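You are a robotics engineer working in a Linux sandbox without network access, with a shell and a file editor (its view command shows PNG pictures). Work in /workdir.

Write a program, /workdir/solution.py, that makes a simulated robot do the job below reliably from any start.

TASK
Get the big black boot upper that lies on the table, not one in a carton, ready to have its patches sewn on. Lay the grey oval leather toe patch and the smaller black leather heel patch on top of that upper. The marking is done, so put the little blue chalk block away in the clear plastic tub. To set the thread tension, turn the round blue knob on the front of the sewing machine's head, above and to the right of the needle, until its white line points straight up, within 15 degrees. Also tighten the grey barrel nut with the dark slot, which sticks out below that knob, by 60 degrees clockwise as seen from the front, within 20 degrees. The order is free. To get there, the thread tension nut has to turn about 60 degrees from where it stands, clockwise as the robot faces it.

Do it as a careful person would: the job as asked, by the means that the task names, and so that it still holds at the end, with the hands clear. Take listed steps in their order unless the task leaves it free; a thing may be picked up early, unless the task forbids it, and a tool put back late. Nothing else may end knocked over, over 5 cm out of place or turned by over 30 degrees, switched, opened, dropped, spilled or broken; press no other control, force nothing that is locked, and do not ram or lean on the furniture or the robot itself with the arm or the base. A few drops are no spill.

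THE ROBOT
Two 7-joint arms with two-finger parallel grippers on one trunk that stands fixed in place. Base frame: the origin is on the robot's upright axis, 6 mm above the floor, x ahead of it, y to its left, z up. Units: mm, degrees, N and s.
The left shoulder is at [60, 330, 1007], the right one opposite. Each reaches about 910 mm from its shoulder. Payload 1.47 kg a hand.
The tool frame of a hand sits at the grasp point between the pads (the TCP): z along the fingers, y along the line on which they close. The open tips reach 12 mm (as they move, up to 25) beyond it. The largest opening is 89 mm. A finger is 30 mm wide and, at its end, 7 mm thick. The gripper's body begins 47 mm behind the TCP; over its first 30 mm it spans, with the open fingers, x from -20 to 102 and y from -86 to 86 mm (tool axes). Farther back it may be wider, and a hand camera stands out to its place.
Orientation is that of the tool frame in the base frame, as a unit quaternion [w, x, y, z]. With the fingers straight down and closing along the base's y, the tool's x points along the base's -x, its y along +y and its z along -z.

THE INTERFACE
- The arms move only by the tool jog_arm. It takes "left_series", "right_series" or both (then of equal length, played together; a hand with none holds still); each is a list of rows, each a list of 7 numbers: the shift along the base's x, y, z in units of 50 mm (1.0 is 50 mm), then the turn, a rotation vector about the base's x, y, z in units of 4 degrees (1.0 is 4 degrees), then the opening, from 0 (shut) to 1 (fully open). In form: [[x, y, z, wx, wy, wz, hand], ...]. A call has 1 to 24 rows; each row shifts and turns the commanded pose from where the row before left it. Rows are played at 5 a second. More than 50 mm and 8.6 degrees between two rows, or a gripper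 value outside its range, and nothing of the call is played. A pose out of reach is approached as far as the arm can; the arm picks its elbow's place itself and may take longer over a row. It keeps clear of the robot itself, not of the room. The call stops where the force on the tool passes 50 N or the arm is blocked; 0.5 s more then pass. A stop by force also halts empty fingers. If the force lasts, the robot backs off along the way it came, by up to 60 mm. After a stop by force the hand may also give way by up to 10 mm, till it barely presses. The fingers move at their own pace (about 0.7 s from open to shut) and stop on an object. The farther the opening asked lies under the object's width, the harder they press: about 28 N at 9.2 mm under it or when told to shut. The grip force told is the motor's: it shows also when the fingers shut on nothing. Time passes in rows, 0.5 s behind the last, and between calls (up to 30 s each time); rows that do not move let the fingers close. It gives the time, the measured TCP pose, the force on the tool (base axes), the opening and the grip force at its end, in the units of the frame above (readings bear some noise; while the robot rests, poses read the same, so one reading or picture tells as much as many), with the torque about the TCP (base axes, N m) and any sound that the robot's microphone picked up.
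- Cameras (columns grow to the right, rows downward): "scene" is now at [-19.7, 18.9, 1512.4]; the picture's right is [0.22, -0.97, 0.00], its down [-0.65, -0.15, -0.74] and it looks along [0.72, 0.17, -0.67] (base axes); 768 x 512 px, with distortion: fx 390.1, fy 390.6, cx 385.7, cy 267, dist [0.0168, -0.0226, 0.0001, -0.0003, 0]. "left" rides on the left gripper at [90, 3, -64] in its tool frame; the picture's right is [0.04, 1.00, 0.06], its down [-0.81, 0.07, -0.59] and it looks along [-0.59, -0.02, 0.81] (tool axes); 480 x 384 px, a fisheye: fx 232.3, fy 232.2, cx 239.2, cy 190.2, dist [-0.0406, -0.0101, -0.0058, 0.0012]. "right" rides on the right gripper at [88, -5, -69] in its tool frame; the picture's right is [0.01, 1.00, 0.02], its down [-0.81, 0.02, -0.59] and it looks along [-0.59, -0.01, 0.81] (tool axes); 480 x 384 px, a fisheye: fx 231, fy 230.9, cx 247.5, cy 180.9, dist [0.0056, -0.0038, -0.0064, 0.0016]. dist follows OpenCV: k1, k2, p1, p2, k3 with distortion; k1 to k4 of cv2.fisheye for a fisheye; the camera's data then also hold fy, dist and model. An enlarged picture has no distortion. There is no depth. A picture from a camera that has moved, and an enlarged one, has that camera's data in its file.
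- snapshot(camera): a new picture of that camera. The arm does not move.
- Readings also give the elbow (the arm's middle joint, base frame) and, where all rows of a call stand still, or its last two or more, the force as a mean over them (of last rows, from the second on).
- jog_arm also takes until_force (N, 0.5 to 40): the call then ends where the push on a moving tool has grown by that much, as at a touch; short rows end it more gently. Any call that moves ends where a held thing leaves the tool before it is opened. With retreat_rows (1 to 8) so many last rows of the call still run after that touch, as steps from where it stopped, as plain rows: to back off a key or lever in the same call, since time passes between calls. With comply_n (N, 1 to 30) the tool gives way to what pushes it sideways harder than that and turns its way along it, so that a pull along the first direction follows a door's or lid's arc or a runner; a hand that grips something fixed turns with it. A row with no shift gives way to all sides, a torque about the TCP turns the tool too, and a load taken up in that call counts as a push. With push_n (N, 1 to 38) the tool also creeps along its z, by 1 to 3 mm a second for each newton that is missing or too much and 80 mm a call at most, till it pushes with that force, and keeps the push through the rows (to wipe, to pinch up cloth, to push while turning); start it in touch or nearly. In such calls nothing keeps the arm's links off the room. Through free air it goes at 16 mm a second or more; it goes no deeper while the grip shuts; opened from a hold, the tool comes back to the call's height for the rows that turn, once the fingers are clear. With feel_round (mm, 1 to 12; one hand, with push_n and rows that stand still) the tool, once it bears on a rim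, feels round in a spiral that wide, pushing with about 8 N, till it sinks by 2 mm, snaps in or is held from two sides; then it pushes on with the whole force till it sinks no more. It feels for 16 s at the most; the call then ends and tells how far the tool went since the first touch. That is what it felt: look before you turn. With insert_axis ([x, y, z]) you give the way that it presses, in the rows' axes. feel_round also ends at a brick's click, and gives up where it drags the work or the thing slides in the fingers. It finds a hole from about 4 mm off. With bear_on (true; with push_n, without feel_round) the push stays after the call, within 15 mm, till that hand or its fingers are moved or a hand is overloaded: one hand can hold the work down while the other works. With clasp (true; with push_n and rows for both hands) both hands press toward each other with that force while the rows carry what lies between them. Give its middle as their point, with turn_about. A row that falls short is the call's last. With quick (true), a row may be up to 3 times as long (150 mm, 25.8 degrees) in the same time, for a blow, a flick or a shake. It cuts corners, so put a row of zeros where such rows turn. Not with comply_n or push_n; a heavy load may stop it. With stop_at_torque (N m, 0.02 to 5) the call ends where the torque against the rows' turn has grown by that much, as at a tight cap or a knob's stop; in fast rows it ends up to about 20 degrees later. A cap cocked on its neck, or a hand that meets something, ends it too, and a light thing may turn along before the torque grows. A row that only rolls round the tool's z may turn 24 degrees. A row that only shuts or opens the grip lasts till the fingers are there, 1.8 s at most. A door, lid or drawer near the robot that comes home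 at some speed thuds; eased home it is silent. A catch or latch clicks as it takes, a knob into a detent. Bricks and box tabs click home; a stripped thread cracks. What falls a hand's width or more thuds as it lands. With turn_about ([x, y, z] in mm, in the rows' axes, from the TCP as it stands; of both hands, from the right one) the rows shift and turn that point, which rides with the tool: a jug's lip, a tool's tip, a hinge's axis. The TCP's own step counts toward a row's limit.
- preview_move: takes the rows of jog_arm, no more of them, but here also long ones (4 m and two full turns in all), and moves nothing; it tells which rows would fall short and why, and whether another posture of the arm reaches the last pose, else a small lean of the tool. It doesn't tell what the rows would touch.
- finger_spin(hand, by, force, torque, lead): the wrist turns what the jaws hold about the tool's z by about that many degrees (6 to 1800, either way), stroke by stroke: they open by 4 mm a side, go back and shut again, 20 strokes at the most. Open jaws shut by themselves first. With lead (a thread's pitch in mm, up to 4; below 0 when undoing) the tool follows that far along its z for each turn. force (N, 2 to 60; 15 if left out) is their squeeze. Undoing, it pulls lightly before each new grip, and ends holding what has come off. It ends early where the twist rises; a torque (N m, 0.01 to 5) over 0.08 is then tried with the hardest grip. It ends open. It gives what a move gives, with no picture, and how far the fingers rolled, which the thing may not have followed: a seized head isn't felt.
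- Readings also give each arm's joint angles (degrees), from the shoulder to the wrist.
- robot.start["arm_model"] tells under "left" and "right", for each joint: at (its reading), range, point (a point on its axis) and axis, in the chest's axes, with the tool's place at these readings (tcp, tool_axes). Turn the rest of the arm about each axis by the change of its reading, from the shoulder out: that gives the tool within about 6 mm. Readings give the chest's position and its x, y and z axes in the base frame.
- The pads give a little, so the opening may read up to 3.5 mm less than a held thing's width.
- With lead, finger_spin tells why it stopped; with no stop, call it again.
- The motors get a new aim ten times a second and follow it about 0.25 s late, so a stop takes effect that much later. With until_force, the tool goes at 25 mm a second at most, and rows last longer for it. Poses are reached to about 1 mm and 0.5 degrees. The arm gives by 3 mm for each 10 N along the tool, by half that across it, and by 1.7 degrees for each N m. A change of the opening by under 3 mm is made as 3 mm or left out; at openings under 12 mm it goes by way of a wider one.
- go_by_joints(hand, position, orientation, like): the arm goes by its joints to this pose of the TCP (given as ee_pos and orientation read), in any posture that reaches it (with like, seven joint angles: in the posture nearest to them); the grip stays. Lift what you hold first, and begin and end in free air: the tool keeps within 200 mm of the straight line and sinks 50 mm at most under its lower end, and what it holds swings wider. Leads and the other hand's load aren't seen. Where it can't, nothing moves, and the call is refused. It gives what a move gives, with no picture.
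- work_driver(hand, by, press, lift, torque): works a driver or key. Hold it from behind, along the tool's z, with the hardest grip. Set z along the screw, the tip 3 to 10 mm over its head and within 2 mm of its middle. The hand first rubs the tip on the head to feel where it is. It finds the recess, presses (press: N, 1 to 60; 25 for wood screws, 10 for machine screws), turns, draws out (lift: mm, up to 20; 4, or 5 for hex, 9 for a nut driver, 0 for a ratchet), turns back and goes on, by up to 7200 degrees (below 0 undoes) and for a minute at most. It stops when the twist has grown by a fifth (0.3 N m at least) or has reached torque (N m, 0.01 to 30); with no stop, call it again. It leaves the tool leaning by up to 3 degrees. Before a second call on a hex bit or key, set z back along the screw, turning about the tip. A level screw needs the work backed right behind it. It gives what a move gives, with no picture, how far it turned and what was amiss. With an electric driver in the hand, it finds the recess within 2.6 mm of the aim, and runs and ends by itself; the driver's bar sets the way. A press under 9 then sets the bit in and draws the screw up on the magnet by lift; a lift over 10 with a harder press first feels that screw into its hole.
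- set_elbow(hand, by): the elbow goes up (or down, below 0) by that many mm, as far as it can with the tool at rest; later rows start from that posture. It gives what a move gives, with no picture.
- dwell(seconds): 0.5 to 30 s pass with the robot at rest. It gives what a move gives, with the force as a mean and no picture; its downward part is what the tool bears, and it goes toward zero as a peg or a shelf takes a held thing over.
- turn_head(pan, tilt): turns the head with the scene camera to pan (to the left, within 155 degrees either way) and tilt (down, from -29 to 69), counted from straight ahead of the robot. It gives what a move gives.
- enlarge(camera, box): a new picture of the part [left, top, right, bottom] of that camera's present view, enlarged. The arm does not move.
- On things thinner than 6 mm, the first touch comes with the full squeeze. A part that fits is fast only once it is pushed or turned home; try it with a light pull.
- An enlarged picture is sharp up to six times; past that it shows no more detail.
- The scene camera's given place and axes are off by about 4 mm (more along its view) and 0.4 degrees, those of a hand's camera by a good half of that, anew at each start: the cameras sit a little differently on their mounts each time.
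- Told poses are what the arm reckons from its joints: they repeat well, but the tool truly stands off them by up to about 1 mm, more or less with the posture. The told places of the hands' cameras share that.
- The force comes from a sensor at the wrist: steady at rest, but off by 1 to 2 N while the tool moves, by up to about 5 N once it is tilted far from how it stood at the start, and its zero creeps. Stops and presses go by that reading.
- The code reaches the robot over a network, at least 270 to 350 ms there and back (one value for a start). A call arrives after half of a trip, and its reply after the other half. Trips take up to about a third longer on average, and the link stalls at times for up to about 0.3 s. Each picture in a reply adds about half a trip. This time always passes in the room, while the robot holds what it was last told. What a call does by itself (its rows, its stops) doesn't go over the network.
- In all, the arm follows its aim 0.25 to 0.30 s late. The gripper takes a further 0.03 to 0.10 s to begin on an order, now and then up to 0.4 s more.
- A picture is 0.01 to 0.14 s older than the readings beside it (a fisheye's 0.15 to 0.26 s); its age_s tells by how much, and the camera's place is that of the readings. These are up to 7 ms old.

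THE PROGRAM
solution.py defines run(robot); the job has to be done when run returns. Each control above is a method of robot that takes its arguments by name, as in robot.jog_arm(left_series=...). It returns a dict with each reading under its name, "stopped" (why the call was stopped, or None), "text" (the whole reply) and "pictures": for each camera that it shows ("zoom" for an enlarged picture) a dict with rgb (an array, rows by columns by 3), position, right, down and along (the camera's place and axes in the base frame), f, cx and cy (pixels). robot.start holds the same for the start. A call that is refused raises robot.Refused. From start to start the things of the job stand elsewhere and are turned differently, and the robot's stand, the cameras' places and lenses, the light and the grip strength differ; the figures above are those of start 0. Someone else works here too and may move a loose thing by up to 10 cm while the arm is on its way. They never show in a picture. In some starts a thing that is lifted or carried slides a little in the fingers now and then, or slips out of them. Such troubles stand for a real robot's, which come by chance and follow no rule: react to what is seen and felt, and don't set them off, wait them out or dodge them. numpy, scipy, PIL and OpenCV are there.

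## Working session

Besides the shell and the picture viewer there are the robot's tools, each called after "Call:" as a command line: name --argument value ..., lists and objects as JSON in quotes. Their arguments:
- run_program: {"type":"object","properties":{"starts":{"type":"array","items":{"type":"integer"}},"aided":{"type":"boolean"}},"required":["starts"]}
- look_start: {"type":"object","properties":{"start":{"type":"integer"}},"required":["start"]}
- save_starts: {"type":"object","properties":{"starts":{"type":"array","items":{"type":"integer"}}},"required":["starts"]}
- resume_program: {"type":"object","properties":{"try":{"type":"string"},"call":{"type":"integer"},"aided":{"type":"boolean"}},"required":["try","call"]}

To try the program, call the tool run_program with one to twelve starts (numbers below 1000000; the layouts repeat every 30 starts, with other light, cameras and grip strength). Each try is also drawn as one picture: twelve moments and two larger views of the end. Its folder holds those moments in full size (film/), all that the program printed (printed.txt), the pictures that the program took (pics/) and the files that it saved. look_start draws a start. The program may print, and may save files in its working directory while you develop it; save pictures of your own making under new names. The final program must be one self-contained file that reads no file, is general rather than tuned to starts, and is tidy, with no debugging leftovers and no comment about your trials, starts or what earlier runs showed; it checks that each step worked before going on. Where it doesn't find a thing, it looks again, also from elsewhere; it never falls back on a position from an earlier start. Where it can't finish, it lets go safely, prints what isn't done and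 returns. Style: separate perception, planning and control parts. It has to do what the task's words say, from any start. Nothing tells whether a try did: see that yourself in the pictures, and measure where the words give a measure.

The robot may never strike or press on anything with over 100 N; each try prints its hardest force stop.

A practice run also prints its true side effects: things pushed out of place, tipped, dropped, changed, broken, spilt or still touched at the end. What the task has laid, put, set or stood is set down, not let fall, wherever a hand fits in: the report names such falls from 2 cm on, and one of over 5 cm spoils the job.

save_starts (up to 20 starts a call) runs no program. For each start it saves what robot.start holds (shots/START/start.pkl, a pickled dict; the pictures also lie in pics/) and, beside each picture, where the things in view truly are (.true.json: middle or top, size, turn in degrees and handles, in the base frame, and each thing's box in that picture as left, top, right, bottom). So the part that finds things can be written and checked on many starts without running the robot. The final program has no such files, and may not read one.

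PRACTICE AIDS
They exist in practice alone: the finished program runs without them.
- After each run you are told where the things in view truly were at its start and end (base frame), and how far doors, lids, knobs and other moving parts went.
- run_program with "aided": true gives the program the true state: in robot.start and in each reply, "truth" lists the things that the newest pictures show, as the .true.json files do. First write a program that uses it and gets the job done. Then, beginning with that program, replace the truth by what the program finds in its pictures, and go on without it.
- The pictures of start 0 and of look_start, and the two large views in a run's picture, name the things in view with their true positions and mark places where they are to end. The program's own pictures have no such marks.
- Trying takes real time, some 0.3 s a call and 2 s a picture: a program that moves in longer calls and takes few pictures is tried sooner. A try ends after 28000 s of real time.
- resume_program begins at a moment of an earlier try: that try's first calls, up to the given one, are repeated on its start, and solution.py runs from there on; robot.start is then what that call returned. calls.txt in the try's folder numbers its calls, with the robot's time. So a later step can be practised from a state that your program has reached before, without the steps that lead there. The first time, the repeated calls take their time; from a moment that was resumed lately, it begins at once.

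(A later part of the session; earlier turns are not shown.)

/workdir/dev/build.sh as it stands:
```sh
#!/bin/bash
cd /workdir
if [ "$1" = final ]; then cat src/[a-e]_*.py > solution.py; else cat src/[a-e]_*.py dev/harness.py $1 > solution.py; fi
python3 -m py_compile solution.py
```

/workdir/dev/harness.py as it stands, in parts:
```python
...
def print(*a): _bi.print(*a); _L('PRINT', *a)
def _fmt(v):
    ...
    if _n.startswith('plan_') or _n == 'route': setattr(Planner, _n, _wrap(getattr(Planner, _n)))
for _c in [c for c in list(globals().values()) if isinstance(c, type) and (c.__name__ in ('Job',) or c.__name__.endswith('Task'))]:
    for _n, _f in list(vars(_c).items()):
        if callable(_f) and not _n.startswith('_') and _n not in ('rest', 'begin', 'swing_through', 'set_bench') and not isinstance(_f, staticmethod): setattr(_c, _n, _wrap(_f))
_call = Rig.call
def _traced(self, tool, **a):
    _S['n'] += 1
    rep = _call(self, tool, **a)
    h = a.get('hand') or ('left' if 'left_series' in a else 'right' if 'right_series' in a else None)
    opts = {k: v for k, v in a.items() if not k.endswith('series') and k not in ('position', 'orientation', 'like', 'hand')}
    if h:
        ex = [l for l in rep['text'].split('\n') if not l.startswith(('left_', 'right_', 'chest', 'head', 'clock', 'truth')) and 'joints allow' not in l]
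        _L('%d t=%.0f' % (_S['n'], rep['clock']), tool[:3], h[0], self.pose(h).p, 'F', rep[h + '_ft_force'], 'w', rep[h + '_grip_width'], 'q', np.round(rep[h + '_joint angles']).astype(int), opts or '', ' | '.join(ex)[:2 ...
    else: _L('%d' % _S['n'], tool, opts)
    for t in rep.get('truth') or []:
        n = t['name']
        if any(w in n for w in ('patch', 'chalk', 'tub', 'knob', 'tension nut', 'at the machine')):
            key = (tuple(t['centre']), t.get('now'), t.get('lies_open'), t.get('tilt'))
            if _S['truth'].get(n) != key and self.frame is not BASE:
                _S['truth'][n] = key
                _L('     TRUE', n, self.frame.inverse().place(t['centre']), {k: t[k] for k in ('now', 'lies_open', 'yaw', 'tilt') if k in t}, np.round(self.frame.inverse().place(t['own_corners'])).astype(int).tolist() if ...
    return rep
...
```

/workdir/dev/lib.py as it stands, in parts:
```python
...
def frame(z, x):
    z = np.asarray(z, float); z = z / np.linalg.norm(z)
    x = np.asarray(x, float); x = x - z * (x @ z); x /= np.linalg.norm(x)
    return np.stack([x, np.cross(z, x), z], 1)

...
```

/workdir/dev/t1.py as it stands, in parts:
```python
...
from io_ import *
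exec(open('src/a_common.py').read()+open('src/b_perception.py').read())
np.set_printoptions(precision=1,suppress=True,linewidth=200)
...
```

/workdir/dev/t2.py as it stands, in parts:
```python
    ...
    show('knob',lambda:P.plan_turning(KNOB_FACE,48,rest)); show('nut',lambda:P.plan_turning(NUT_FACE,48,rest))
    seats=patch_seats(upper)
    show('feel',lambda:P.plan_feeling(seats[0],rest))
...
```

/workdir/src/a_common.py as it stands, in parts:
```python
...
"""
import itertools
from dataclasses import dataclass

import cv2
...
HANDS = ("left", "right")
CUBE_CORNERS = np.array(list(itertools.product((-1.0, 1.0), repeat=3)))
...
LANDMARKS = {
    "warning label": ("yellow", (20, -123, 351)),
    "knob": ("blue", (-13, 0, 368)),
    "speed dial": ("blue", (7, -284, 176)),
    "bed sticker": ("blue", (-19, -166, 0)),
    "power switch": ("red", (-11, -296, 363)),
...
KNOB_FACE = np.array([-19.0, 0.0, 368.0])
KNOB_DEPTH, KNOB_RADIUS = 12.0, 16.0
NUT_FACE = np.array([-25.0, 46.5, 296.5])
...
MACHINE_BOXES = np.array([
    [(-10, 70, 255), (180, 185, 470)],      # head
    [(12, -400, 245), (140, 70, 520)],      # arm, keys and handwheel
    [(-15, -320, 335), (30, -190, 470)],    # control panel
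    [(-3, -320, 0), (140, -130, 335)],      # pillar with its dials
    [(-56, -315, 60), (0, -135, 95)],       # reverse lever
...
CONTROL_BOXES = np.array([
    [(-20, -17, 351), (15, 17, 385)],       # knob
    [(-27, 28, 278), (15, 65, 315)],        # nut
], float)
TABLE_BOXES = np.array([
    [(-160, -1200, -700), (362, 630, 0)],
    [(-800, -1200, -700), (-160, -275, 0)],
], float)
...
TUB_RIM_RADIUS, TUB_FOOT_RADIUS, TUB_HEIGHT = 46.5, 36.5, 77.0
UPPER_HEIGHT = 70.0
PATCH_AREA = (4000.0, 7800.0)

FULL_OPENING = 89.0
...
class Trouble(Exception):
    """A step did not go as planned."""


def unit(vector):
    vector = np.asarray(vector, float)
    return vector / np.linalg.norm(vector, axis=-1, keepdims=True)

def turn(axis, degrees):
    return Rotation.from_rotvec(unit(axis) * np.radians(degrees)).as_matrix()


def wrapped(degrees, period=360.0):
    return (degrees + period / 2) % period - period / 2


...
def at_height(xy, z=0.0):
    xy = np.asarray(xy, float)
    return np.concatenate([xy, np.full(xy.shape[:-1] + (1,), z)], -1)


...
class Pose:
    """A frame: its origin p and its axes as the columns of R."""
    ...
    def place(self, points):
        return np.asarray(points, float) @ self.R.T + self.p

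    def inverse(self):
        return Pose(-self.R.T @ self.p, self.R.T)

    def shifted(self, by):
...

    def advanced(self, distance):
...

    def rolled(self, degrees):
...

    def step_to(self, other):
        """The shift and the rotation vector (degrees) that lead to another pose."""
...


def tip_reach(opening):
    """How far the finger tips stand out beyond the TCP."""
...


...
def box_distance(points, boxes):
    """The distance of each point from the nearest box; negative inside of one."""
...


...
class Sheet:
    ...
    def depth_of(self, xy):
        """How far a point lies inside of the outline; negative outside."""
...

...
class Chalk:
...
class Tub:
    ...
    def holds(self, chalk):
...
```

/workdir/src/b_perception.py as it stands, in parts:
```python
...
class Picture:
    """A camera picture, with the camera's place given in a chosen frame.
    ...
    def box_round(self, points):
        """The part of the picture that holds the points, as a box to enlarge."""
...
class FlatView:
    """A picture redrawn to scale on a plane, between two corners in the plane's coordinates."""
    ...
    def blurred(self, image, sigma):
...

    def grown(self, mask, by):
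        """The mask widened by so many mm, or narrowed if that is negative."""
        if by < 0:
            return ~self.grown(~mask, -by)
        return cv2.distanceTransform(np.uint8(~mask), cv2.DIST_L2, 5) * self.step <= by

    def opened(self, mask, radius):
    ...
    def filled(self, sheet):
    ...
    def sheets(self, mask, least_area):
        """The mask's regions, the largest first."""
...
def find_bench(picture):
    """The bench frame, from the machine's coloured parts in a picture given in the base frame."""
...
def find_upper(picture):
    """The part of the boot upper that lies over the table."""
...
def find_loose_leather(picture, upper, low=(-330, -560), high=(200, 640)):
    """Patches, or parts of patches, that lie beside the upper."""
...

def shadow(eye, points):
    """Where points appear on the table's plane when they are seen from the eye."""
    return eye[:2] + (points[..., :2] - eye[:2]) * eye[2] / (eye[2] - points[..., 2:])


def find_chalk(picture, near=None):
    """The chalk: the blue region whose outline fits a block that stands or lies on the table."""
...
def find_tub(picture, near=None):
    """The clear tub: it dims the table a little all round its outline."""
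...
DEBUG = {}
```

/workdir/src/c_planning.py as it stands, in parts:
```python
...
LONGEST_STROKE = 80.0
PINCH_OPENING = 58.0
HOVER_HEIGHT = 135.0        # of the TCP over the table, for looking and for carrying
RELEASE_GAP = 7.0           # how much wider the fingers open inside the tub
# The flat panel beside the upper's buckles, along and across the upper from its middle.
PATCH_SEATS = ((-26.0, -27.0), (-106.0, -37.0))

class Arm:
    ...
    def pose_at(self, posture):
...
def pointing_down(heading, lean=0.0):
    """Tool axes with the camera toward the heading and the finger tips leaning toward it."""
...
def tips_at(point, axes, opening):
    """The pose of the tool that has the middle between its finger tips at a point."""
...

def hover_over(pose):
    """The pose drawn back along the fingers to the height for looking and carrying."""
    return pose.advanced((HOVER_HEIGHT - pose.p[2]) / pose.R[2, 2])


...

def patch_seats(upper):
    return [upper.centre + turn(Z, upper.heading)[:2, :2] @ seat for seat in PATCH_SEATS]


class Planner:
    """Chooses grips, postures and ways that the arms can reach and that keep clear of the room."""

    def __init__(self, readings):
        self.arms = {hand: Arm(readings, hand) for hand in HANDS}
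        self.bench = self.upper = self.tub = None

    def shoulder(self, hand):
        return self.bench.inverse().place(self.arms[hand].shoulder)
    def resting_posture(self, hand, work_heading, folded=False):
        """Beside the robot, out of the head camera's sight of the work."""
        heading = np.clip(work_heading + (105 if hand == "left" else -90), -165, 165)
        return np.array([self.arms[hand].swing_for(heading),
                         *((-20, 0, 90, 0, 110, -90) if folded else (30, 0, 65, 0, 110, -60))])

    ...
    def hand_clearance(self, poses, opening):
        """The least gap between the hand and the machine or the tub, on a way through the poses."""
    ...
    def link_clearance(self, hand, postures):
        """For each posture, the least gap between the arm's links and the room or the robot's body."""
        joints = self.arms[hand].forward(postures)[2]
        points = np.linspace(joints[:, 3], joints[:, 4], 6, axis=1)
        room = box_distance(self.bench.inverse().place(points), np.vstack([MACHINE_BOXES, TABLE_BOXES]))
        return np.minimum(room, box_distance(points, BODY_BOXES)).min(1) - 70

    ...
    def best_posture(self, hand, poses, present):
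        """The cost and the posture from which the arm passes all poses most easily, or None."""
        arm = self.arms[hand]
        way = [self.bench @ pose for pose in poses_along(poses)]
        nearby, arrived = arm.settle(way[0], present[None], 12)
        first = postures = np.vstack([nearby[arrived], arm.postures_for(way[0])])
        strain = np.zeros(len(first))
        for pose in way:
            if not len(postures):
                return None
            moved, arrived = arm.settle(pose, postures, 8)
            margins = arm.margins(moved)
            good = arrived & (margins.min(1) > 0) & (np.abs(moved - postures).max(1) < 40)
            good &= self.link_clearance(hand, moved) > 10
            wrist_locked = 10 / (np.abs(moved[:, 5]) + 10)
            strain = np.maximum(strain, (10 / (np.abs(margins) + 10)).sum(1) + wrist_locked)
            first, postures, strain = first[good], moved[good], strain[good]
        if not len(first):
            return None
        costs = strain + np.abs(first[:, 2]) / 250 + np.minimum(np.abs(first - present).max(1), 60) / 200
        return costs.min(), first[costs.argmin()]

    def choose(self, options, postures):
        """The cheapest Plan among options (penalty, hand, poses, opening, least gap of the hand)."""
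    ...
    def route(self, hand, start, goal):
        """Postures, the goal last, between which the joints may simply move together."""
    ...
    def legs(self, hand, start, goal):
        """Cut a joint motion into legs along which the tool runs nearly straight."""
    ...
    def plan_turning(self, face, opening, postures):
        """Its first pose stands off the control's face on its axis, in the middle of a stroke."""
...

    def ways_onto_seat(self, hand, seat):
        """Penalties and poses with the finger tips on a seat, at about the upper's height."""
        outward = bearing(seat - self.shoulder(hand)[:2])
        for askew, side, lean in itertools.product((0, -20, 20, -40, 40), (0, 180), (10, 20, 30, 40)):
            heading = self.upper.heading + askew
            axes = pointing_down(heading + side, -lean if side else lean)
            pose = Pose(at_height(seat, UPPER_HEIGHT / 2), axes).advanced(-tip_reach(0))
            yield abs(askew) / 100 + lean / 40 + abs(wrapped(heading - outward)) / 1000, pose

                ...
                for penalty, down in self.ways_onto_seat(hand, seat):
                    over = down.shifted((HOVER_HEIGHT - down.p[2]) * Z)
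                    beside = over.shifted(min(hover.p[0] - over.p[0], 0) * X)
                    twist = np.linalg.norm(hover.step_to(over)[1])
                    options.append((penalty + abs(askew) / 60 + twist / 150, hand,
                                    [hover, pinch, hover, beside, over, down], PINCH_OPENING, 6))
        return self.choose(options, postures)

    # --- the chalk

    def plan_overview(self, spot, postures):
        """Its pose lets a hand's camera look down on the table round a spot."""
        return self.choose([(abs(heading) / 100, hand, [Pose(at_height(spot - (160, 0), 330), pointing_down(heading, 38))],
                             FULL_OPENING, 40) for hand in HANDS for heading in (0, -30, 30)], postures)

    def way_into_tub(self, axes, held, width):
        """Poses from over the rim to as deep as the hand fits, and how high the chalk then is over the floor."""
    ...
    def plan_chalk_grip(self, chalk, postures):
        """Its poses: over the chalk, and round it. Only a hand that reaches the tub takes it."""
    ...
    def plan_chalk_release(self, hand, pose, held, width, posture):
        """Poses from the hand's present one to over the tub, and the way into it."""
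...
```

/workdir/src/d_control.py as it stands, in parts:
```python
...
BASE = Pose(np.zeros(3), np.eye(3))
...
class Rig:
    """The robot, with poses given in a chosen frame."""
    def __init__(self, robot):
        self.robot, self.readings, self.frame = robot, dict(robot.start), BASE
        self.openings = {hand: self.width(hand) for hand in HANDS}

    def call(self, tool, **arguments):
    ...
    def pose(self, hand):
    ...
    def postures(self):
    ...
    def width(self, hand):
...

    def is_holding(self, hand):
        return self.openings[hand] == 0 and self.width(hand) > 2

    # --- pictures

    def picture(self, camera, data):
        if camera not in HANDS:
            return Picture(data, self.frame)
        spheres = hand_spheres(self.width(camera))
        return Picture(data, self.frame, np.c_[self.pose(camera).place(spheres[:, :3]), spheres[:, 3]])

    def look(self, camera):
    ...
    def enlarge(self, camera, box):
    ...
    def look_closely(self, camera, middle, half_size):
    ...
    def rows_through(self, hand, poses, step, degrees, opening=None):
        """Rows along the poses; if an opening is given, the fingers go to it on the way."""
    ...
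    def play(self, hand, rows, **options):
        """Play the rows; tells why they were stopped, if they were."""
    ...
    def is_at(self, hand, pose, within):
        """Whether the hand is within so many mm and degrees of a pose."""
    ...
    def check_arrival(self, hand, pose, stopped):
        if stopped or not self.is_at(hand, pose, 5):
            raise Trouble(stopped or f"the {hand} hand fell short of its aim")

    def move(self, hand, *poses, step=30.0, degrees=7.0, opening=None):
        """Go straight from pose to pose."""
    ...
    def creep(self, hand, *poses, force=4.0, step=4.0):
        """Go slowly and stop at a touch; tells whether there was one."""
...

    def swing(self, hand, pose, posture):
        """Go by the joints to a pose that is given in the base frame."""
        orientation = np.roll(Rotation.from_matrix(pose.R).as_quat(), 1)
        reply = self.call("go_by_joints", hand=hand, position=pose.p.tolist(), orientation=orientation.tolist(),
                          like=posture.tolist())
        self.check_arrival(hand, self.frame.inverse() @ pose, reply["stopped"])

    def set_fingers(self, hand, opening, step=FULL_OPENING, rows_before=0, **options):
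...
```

```bash
cd /workdir && python3 - <<'EOF'
p='src/a_common.py'; s=open(p).read()
s=s.replace('import itertools\n','import itertools\nfrom contextlib import contextmanager\n')
s=s.replace('''    """A step did not go as planned."""
''','''    """A step did not go as planned."""


class Slipped(Trouble):
    """What the hand carried has left the fingers."""
''')
s=s.replace('UPPER_HEIGHT = 70.0\n','SEAT_HEIGHT = 40.0\n')
open(p,'w').write(s)

p='src/b_perception.py'; s=open(p).read()
s=s.replace("cv2.DIST_L2, 5) * self.step <= by","cv2.DIST_L2, 5) <= by / self.step")
s=s.replace('''    def grown(self''','''    def brightness(self):
        return np.log(self.rgb.mean(-1) + 5)

    def grain(self):
        """The fine pattern, without the shading."""
        return self.blurred(self.brightness(), 0.8) - self.blurred(self.brightness(), 3.0)

    def grown(self''',1)
a=s.index('def shadow(')
s=s[:a]+'''def find_covered(bare, now, upper):
    """The parts of the upper whose shade or grain has changed between two pictures."""
    before, after = (FlatView(picture, upper.centre - 200, upper.centre + 200, 0.8, SEAT_HEIGHT * Z)
                     for picture in (bare, now))
    leather = after.grown(after.filled(upper), -15)
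    shade = after.blurred(after.brightness() - before.brightness(), 3)
    shade -= np.median(shade[leather])
    old_grain, new_grain = (view.blurred(np.abs(view.grain()), 4) + 0.004 for view in (before, after))
    changed = (np.abs(shade) > 0.08) | (new_grain < 0.6 * old_grain)
    return after.sheets(after.opened(after.grown(changed & leather, 2), 12), 1200)


def find_height(pictures, spot):
    """The height of the surface at a spot: there its grain agrees in two pictures from different places."""
    def agreement(height):
        first, second = (FlatView(picture, spot - 20, spot + 20, 0.5, height * Z).grain() for picture in pictures)
        return (first * second).sum() / (np.linalg.norm(first) * np.linalg.norm(second) + 1e-9)

    best = max(np.arange(0.0, 2 * SEAT_HEIGHT), key=agreement)
    DEBUG["height"] = agreement(best)
    return best if agreement(best) > 0.35 else None


'''+s[a:]
open(p,'w').write(s)

p='src/c_planning.py'; s=open(p).read()
s=s.replace('''HOVER_HEIGHT = 135.0        # of the TCP over the table, for looking and for carrying
''','''FOLD_OPENING = 13.0         # holds a folded patch by its own spring, without creasing it
HOVER_HEIGHT = 135.0        # of the TCP over the table, for looking and for passing over things
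CARRY_HEIGHT = 70.0         # of the TCP over the bare table
''')
s=s.replace('''# The flat panel beside the upper's buckles, along and across the upper from its middle.
PATCH_SEATS = ((-26.0, -27.0), (-106.0, -37.0))''','''# On the grained band beside the upper's buckles: along and across the upper from its middle.
PATCH_SEATS = ((-22.0, 5.0), (-124.0, -17.0))''')
a=s.index('    def ways_onto_seat'); b=s.index('    # --- the chalk')
s=s[:a]+'''    def ways_onto_seat(self, seat):
        """Penalties and poses with the finger tips on a seat, closing across the upper."""
        for askew, side, lean in itertools.product((0, -20, 20, -40, 40), (0, 180), (10, 20, 30, 40)):
            axes = pointing_down(self.upper.heading + askew + side, -lean if side else lean)
            yield abs(askew) / 100 + lean / 40, tips_at(at_height(seat, SEAT_HEIGHT), axes, FOLD_OPENING)

    def plan_patch(self, patch, seat, postures):
        """Its poses: over the patch, on it, lifted, on the way, beside the seat, over it, and down on it."""
        options = []
        for askew, side in itertools.product((0, -12, 12, -24, 24, -45, 45, 90), (0, 180)):
            pinch = tips_at(at_height(patch.centre), pointing_down(patch.heading + 90 + askew + side), PINCH_OPENING)
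            hover, lifted = hover_over(pinch), hover_over(pinch, CARRY_HEIGHT)
            if self.hand_clearance([hover, pinch], PINCH_OPENING) < 6:
                continue
            for hand, (penalty, down) in itertools.product(HANDS, self.ways_onto_seat(seat)):
                over = Pose(at_height(down.p[:2], HOVER_HEIGHT), down.R)
                beside = over.shifted((-25, -30, 0))
                on_the_way = Pose(np.array([min(pinch.p[0], beside.p[0]), beside.p[1] - 80, HOVER_HEIGHT - 15]), down.R)
                twist = np.linalg.norm(pinch.step_to(down)[1])
                options.append((penalty + abs(askew) / 60 + twist / 150, hand,
                                [hover, pinch, lifted, on_the_way, beside, over, down], PINCH_OPENING, 6))
        return self.choose(options, postures)

'''+s[b:]
s=s.replace('''def hover_over(pose):
    """The pose drawn back along the fingers to the height for looking and carrying."""
    return pose.advanced((HOVER_HEIGHT - pose.p[2]) / pose.R[2, 2])
''','''def hover_over(pose, height=HOVER_HEIGHT):
    """The pose drawn back along the fingers to a height."""
    return pose.advanced((height - pose.p[2]) / pose.R[2, 2])


def drawn_back(pose):
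    """The pose drawn back along the fingers till they are clear of the work."""
    if pose.R[2, 2] < -0.3:
        return hover_over(pose, max(HOVER_HEIGHT, pose.p[2]))
    at_control = box_distance(pose.p, CONTROL_BOXES) < 45
    return pose.advanced(-35 if at_control else 0)
''')
open(p,'w').write(s)

p='src/d_control.py'; s=open(p).read()
s=s.replace('''    def is_holding(self, hand):
        return self.openings[hand] == 0 and self.width(hand) > 2

''','')
s=s.replace('''        self.openings = {hand''','''        self.head_frame = BASE      # the same frame as the head camera sees it
        self.openings = {hand''')
s=s.replace('''            return Picture(data, self.frame)
''','''            return Picture(data, self.head_frame)
''')
s=s.replace('''        if stopped or not self.is_at(hand, pose, 5):''','''        if stopped and "left the tool" in stopped:
            raise Slipped("it slipped out of the fingers")
        if stopped or not self.is_at(hand, pose, 5):''')
open(p,'w').write(s)
EOF
cat > src/e_job.py <<'EOF'
# =============================================================================
# The job
# =============================================================================

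NUT_TURN = 60.0
ANGLE_TOLERANCE = 8.0
CONTROL_OPENING = 2 * KNOB_RADIUS + 12
ATTEMPTS = 8


class Worker:
    """Finds the workplace and gets the arms about in it."""

    def __init__(self, robot):
        self.rig, self.planner = Rig(robot), Planner(robot.start)
        self.work_heading = robot.start["head pan, tilt"][0]

    def set_bench(self, bench):
        self.rig.frame = self.planner.bench = bench

    def swing_through(self, hand, postures):
        for posture in postures:
            for leg in self.planner.legs(hand, self.rig.postures()[hand], posture):
                self.rig.swing(hand, self.planner.arms[hand].pose_at(leg), leg)

    def go_to_posture(self, hand, goal, near_enough):
        present = self.rig.postures()[hand]
        if np.abs(goal - present).max() > near_enough:
            self.swing_through(hand, self.planner.route(hand, present, goal))

    def rest(self, *hands):
        for hand in hands:
            self.go_to_posture(hand, self.planner.resting_posture(hand, self.work_heading), 20)

    def begin(self, plan):
        """Bring the plan's hand to its first pose, with the other hand out of the way."""
        self.rest(*(hand for hand in HANDS if hand != plan.hand))
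        self.go_to_posture(plan.hand, plan.posture, 10)
        self.rig.move(plan.hand, plan.poses[0], opening=plan.opening)

    def back_off(self):
        for hand in HANDS:
            clear = drawn_back(self.rig.pose(hand))
            if not self.rig.is_at(hand, clear, 5):
                self.rig.move(hand, clear, step=15)

    @contextmanager
    def carrying(self, hand, taken_at, opening):
        """If the way fails with the load still in the hand, set it down again where it was taken."""
        try:
            yield
        except Slipped:
            raise
        except Trouble:
            self.rig.move(hand, drawn_back(self.rig.pose(hand)), hover_over(taken_at))
            self.rig.creep(hand, taken_at)
            self.rig.set_fingers(hand, opening)
            raise

    def clear_the_view(self):
        for hand in HANDS:
            self.rig.move(hand, self.rig.pose(hand).shifted(70 * Z))
            self.swing_through(hand, [self.planner.resting_posture(hand, self.work_heading, folded)
                                      for folded in (True, False)])

    def find_workplace(self):
        """Find the sewing machine, looking round if need be."""
        for aside, tilt in ((0, 42), (-25, 35), (25, 35), (-70, 40), (70, 40)):
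            self.rig.call("turn_head", pan=float(np.clip(self.work_heading + aside, -150, 150)), tilt=tilt)
            picture = self.rig.look("scene")
            bench = find_bench(picture)
            if bench:
                marks = bench.place([point for _, point in LANDMARKS.values()])
                box = picture.box_round((marks[:, None] + 35 * CUBE_CORNERS).reshape(-1, 3))
                self.rig.head_frame = find_bench(self.rig.enlarge("scene", box)) or bench
                self.set_bench(self.rig.head_frame)
                return
        raise Trouble("the sewing machine is not to be seen")


class Task:
    """A part of the job. attempt() returns once it has seen that part done; it may be called again after a Trouble."""

    def __init__(self, worker):
        self.worker, self.rig, self.planner = worker, worker.rig, worker.planner


class TurningTask(Task):
    """Turn a control on the machine's front. Subclasses give its depth, read() and still_to_turn()."""

    def sight(self, hand, face):
        reading = self.read(self.rig.look_closely(hand, face, (5, 40, 40)), face)
        if reading is None:
            raise Trouble("its mark is not to be seen")
        return reading

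    def measure(self, face):
        """Stand before the control. Gives the hand, its pose on the control's axis, the face and the angle.

        The camera's own error turns with the hand, so two looks at different rolls tell it from the
        control's place. A light touch then gives the depth.
        """
        plan = self.planner.plan_turning(face, CONTROL_OPENING + 4, self.rig.postures())
        self.worker.begin(plan)
        hand, away, equations, seen = plan.hand, plan.poses[0], [], []
        for roll in (LONGEST_STROKE / 2, -LONGEST_STROKE / 2):
            self.rig.move(hand, away.rolled(roll))
            middle, angle = self.sight(hand, face)
            equations.append(np.hstack([np.eye(2), self.rig.pose(hand).R[1:, :2]]))
            seen.append(middle[1:])
        y, z, *_ = np.linalg.solve(np.vstack(equations), np.concatenate(seen))
        probe = tips_at((face[0], y, z), away.rolled(-LONGEST_STROKE / 2).R, 0)
        self.rig.move(hand, probe.advanced(-30), opening=0)
        if not self.rig.creep(hand, probe.advanced(25), step=3.0):
            raise Trouble("it is not to be felt")
        touch = self.rig.pose(hand)
        self.rig.move(hand, touch.advanced(-20))
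        face = np.array([touch.advanced(tip_reach(0)).p[0], y, z])
        return hand, Pose(np.array([away.p[0], y, z]), away.R), face, angle

    def stroke(self, hand, away, face, degrees):
        """Take the control between the finger tips, turn it and let go."""
        degrees = float(np.clip(degrees, -LONGEST_STROKE, LONGEST_STROKE))
        grip = tips_at(face + self.depth * X, away.rolled(-degrees / 2).R, 2 * KNOB_RADIUS)
        self.rig.move(hand, grip.advanced(-self.depth - 10), opening=CONTROL_OPENING)
        if self.rig.creep(hand, grip):
            raise Trouble("the fingers met something beside it")
        try:
            self.rig.set_fingers(hand, 0)
            if not 15 < self.rig.width(hand) < CONTROL_OPENING - 5:
                raise Trouble("the fingers missed it")
            self.rig.roll(hand, degrees, torque=1.2)
        finally:
            self.rig.set_fingers(hand, CONTROL_OPENING)
        self.rig.move(hand, Pose(away.p, self.rig.pose(hand).R), step=20)

    def adjust(self, hand, away, face, angle):
        for _ in range(3):
            if abs(self.still_to_turn(angle)) > ANGLE_TOLERANCE:
                self.stroke(hand, away, face, self.still_to_turn(angle))
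                _, angle = self.sight(hand, face)
        if abs(self.still_to_turn(angle)) > ANGLE_TOLERANCE:
            raise Trouble(f"it is still {self.still_to_turn(angle):.0f} degrees off")


class KnobTask(TurningTask):
    name = "turning the blue knob's line straight up"
    depth = 11.0
    read = staticmethod(read_knob)

    @staticmethod
    def still_to_turn(line):
        return -line

    def attempt(self):
        """The knob's measured place also refines the bench frame."""
        hand, away, face, line = self.measure(KNOB_FACE)
        self.worker.set_bench(self.rig.frame @ Pose(face - KNOB_FACE, np.eye(3)))
        self.adjust(hand, away.shifted(KNOB_FACE - face), KNOB_FACE, line)


class NutTask(TurningTask):
    name = "tightening the tension nut"
    depth = 14.0
    read = staticmethod(read_nut)
    slot_at_first = None

    def still_to_turn(self, slot):
        return wrapped(self.slot_at_first + NUT_TURN - slot, 180)

    def attempt(self):
        hand, away, face, slot = self.measure(NUT_FACE)
        if self.slot_at_first is None:
            self.slot_at_first = slot
        self.adjust(hand, away, face, slot)


class ChalkTask(Task):
    name = "putting the chalk into the tub"

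    def sight_chalk(self, hand, near):
        return find_chalk(self.rig.look_closely(hand, at_height(near, 15), (45, 45, 15)), near)

    def sight_tub(self, hand, near):
        return find_tub(self.rig.look_closely(hand, at_height(near, 40), (70, 70, 40)), near)

    def survey(self):
        """Look down on the table's left part until both the chalk and the tub have been seen."""
        chalk = tub = None
        for spot in ((80, 500), (170, 580), (0, 380)):
            plan = self.planner.plan_overview(np.array(spot, float), self.rig.postures())
            self.worker.begin(plan)
            picture = self.rig.look(plan.hand)
            rough_chalk, rough_tub = find_chalk(picture), find_tub(picture)
            chalk = (rough_chalk and self.sight_chalk(plan.hand, rough_chalk.pose.p[:2])) or chalk
            tub = (rough_tub and self.sight_tub(plan.hand, rough_tub.centre)) or tub
            if chalk and tub:
                self.planner.tub = tub
                return chalk
        raise Trouble(f"the {'tub' if chalk else 'chalk'} is not to be seen")

    def take(self, chalk):
        """Gives the hand that has shut on the chalk, and the chalk in that hand's frame."""
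        plan = self.planner.plan_chalk_grip(chalk, self.rig.postures())
        self.worker.begin(plan)
        hand, grip = plan.hand, plan.poses[1]
        self.rig.move(hand, grip.advanced(-45))
        seen = self.sight_chalk(hand, chalk.pose.p[:2])
        if not seen or np.linalg.norm(seen.pose.p - chalk.pose.p) > 10:
            raise Trouble("the chalk is no longer where it was")
        grip = grip.shifted(at_height((seen.pose.p - chalk.pose.p)[:2]))
        if self.rig.creep(hand, grip.advanced(-35), grip, step=5.0):
            raise Trouble("the fingers met something beside the chalk")
        self.rig.set_fingers(hand, 0)
        if self.rig.width(hand) < 10:
            self.rig.set_fingers(hand, plan.opening)
            raise Trouble("the fingers missed the chalk")
        return hand, Chalk(self.rig.pose(hand).inverse() @ seen.pose, seen.size)

    def carry_to_tub(self, hand, held):
        """Gives the way into the tub, as it stands when the hand is over it."""
        self.rig.move(hand, hover_over(self.rig.pose(hand)), step=20)
        for _ in range(4):
            expected = self.planner.tub
            carry, way = self.planner.plan_chalk_release(hand, self.rig.pose(hand), held, self.rig.width(hand),
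                                                         self.rig.postures()[hand])
            self.rig.move(hand, *carry)
            picture = self.rig.look(hand)
            tub = find_tub(picture, expected.centre) or find_tub(picture)
            if tub is None:
                break
            self.planner.tub = tub
            if np.linalg.norm(tub.centre - expected.centre) < 8:
                return [pose.shifted(at_height(tub.centre - expected.centre)) for pose in way]
        raise Trouble("the tub is no longer where it was")

    def attempt(self):
        chalk = self.survey()
        if not self.planner.tub.holds(chalk):
            hand, held = self.take(chalk)
            opening = self.rig.width(hand) + RELEASE_GAP
            with self.worker.carrying(hand, self.rig.pose(hand), opening):
                way = self.carry_to_tub(hand, held)
            self.rig.creep(hand, *way, force=3.0, step=5.0)
            self.rig.look(hand)
            self.rig.set_fingers(hand, opening)
            self.rig.move(hand, *way[-2::-1], step=10)
            chalk = self.survey()
        if not self.planner.tub.holds(chalk):
            raise Trouble("the chalk lies beside the tub")


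class PatchTask(Task):
    name = "laying both patches on the upper"
    bare_upper = None       # a picture from before any patch lay on it

    def survey(self):
        """With the arms out of sight: the leather beside the upper, and the covered parts of the upper."""
        self.worker.rest(*HANDS)
        picture = self.rig.look("scene")
        upper = self.planner.upper = find_upper(picture)
        if upper is None:
            raise Trouble("the boot upper is not to be seen")
        close_up = self.rig.enlarge("scene", picture.box_round(at_height(upper.centre - (40, 20), 20)
                                                               + CUBE_CORNERS * (160, 160, 20)))
        self.bare_upper = self.bare_upper or close_up
        return find_loose_leather(picture, upper), find_covered(self.bare_upper, close_up, upper)

    def sight_patch(self, hand, near):
        seen = find_loose_leather(self.rig.look(hand), self.planner.upper, near - 170, near + 170)
        if not seen:
            raise Trouble("the patch is no longer where it was")
        return min(seen, key=lambda sheet: np.linalg.norm(sheet.centre - near))

    def stand_over(self, patch, seat):
        """Gives the plan and the pose for the pinch, both for the patch as it lies when the hand is over it."""
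        for _ in range(3):
            plan = self.planner.plan_patch(patch, seat, self.rig.postures())
            self.worker.begin(plan)
            expected, patch = patch, self.sight_patch(plan.hand, patch.centre)
            if np.linalg.norm(patch.centre - expected.centre) < 12:
                return plan, plan.poses[1].shifted(at_height(patch.centre - expected.centre))
        raise Trouble("the patch does not stay in its place")

    def fold_up(self, hand, pinch):
        """Press the open finger tips on the patch and draw them together."""
        self.rig.move(hand, pinch.shifted(18 * Z))
        if not self.rig.creep(hand, pinch.shifted(-12 * Z), force=3.0, step=2.5):
            raise Trouble("the table is not to be felt")
        self.rig.look(hand)
        self.rig.set_fingers(hand, FOLD_OPENING, step=5.0, rows_before=5, push_n=10)

    def lay(self, patch, seat):
        plan, pinch = self.stand_over(patch, seat)
        hand, (*_, lifted, on_the_way, beside, over, down) = plan.hand, plan.poses
        self.fold_up(hand, pinch)
        with self.worker.carrying(hand, pinch, PINCH_OPENING):
            self.rig.move(hand, lifted, step=15)
            self.rig.look(hand)
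            self.rig.move(hand, on_the_way, beside)
            first = self.rig.look(hand)
            self.rig.move(hand, over)
            height = find_height([first, self.rig.look(hand)], seat)
            if height is None:
                raise Trouble("the upper is not under the hand")
        down = down.shifted((height - SEAT_HEIGHT) * Z)
        self.rig.move(hand, down.shifted(28 * Z), step=15)
        self.rig.play(hand, self.rig.rows_through(hand, [down.shifted(8 * Z)], 3, 5, opening=40))
        self.rig.set_fingers(hand, 72, step=5.0)
        self.rig.move(hand, hover_over(down), step=15, opening=FULL_OPENING)

    def attempt(self):
        loose, covered = self.survey()
        for _ in range(2):
            if loose:
                seat = free_seat(self.planner.upper, covered)
                self.lay(min(loose, key=lambda sheet: np.linalg.norm(sheet.centre - seat)), seat)
                loose, covered = self.survey()
        if loose:
            raise Trouble("a patch lies beside the upper")
        if sum(sheet.area for sheet in covered) < PATCH_AREA[1]:
            print("COVER?", _fmt(covered))


def persevere(task):
    """Try a task until it is done. Gives the last Trouble if it never is."""
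    for _ in range(ATTEMPTS):
        try:
            try:
                return task.attempt()
            finally:
                task.worker.back_off()
        except Trouble as trouble:
            last = trouble
            print("RETRY", task.name, trouble)
    return last


def run(robot):
    worker = Worker(robot)
    try:
        worker.clear_the_view()
        worker.find_workplace()
    except Trouble as trouble:
        print(f"Nothing of the job is done: {trouble}.")
        return
    for task in (KnobTask(worker), NutTask(worker), ChalkTask(worker), PatchTask(worker)):
        trouble = persevere(task)
        if trouble:
            print(f"Not done: {task.name} ({trouble}).")
    try:
        worker.rest(*HANDS)
    except Trouble as trouble:
        print(f"The arms could not go back to rest: {trouble}.")
EOF
python3 - <<'EOF'
p='/workdir/src/d_control.py'; s=open(p).read()
s=s.replace('''    def swing(self''','''    def roll(self, hand, degrees, torque):
        """Turn the hand about its own axis, but not against more than a torque (N m)."""
        self.play(hand, self.rows_through(hand, [self.pose(hand).rolled(degrees)], 30, 5), stop_at_torque=torque)

    def swing(self''',1)
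open(p,'w').write(s)
p='/workdir/src/c_planning.py'; s=open(p).read()
a=s.index('def patch_seats'); b=s.index('class Planner')
s=s[:a]+'''def free_seat(upper, covered):
    """The first seat on the upper with room for a patch, or else the one with the most room."""
    seats = [upper.centre + turn(Z, upper.heading)[:2, :2] @ seat for seat in PATCH_SEATS]
    return min(seats, key=lambda seat: max([-35, *(sheet.depth_of(seat) for sheet in covered)]))


'''+s[b:]
s=s.replace("(-20, 0, 90, 0, 110, -90) if folded","(-25, 0, 72, 0, 133, -90) if folded")
open(p,'w').write(s)
p='/workdir/dev/harness.py'; s=open(p).read()
s=s.replace("c.__name__ in ('Job',) or ","").replace("_n not in ('rest', 'begin', 'swing_through', 'set_bench')","_n not in ('still_to_turn',)")
s=s.replace("""            if _S['truth'].get(n) != key and self.frame is not BASE:
""","""            if _S['truth'].get(n) != key and self.frame is not BASE:
""")
open(p,'w').write(s)
EOF
cd /workdir; sed -i "s/seats=patch_seats(upper)/seats=[upper.centre + turn(Z, upper.heading)[:2, :2] @ seat for seat in PATCH_SEATS]/; /show('feel'/d" dev/t2.py
cat >> dev/t2.py <<'EOF'
    if s==0: print(seats, P.arms['left'].pose_at(P.resting_posture('left',0,True)).p)
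EOF
python3 dev/t2.py 0 15 10; dev/build.sh
```

```text
0 knob right [ 50.  19.   0. 120.  57. -65. -33.] (h0 l90) (h-90 l90) 3 0.4s
0 nut left [ 54.  32.   0. 116.  59. -71. -28.] (h0 l90) (h-90 l90) 2 0.4s
0 heel left [  28.   51.   25.   57.  -20.   75. -130.] (h180 l0) (h176 l20) 3 2.8s
0 toe right [ -39.   21.   50.  112.  -19.   56. -160.] (h180 l0) (h-164 l10) 2 1.6s
0 over left [-16. -11.   0. 125.  19.  30. -28.] (h0 l38) (h0 l38) 1 0.1s
0 chalk left [-16.  15.   0. 111.   0.  54. -45.] (h-30 l0) (h-30 l0) 1 0.1s
0 tub 1 (h7 l15) w 18.0 fall 12 0.1s
[array([  9., 229.]), array([-83., 180.])] [   9.  521. 1338.]
15 knob left [ -2. -15.  25. 162.  79. -77. -29.] (h0 l90) (h-90 l90) 3 0.5s
15 nut left [ 12.  -2.   0. 175.  64. -87.  -6.] (h0 l90) (h-90 l90) 4 0.9s
15 heel left [  40.  -12.  -50.  139.  -12.   49. -129.] (h180 l0) (h176 l20) 3 4.1s
15 toe left [  26.   14.  -25.  115.    7.   52. -131.] (h180 l0) (h-164 l10) 3 1.6s
15 over left [-110.  -22.    0.  131.   39.   56.  -76.] (h0 l38) (h0 l38) 1 0.1s
15 chalk left [-90.  -6.   0. 138.  -0.  48.  62.] (h100 l0) (h100 l0) 1 0.1s
15 tub 1 (h30 l10) w 17.0 fall 10 0.1s
10 knob left [ 71.  26.   0.  92. -98.  76.  74.] (h-90 l90) (h-90 l90) 2 0.5s
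10 nut left [  70.   23.    0.  106. -101.   77.   86.] (h-90 l90) (h-90 l90) 3 0.4s
10 heel right [   6.   -4.    0.  135.   -0.   48. -153.] (h156 l0) (h176 l20) 2 4.0s
10 toe right [-107.  -22.   89.  130.   27.   54.  142.] (h180 l0) (h-144 l10) 1 2.9s
10 over left [  8. -40.   0. 148. -12.  35.  19.] (h0 l38) (h0 l38) 1 0.1s
10 chalk left [ 3. 28.  0. 93. -0. 59. 47.] (h41 l0) (h41 l0) 1 0.1s
10 tub 1 (h-0 l25) w 18.0 fall 16 0.2s
```

```bash
cd /workdir && python3 - <<'EOF'
p='/workdir/src/c_planning.py'; s=open(p).read()
s=s.replace('''        first = postures = np.vstack([nearby[arrived], arm''','''        arrived &= np.abs(nearby - present).max() < 45
        first = postures = np.vstack([nearby[arrived], arm''')
s=s.replace("np.vstack([MACHINE_BOXES, TABLE_BOXES]))","np.vstack([MACHINE_BOXES, TABLE_BOXES + 60 * Z]))")
open(p,'w').write(s)
EOF
python3 dev/t2.py 10 | grep -e toe -e heel; dev/build.sh
```

```text
10 heel right [   6.   -4.    0.  135.   -0.   48. -153.] (h156 l0) (h176 l20) 2 3.9s
10 toe right [ 10.   0. -25. 131.   0.  49. 150.] (h-168 l0) (h-124 l10) 1 2.8s
```

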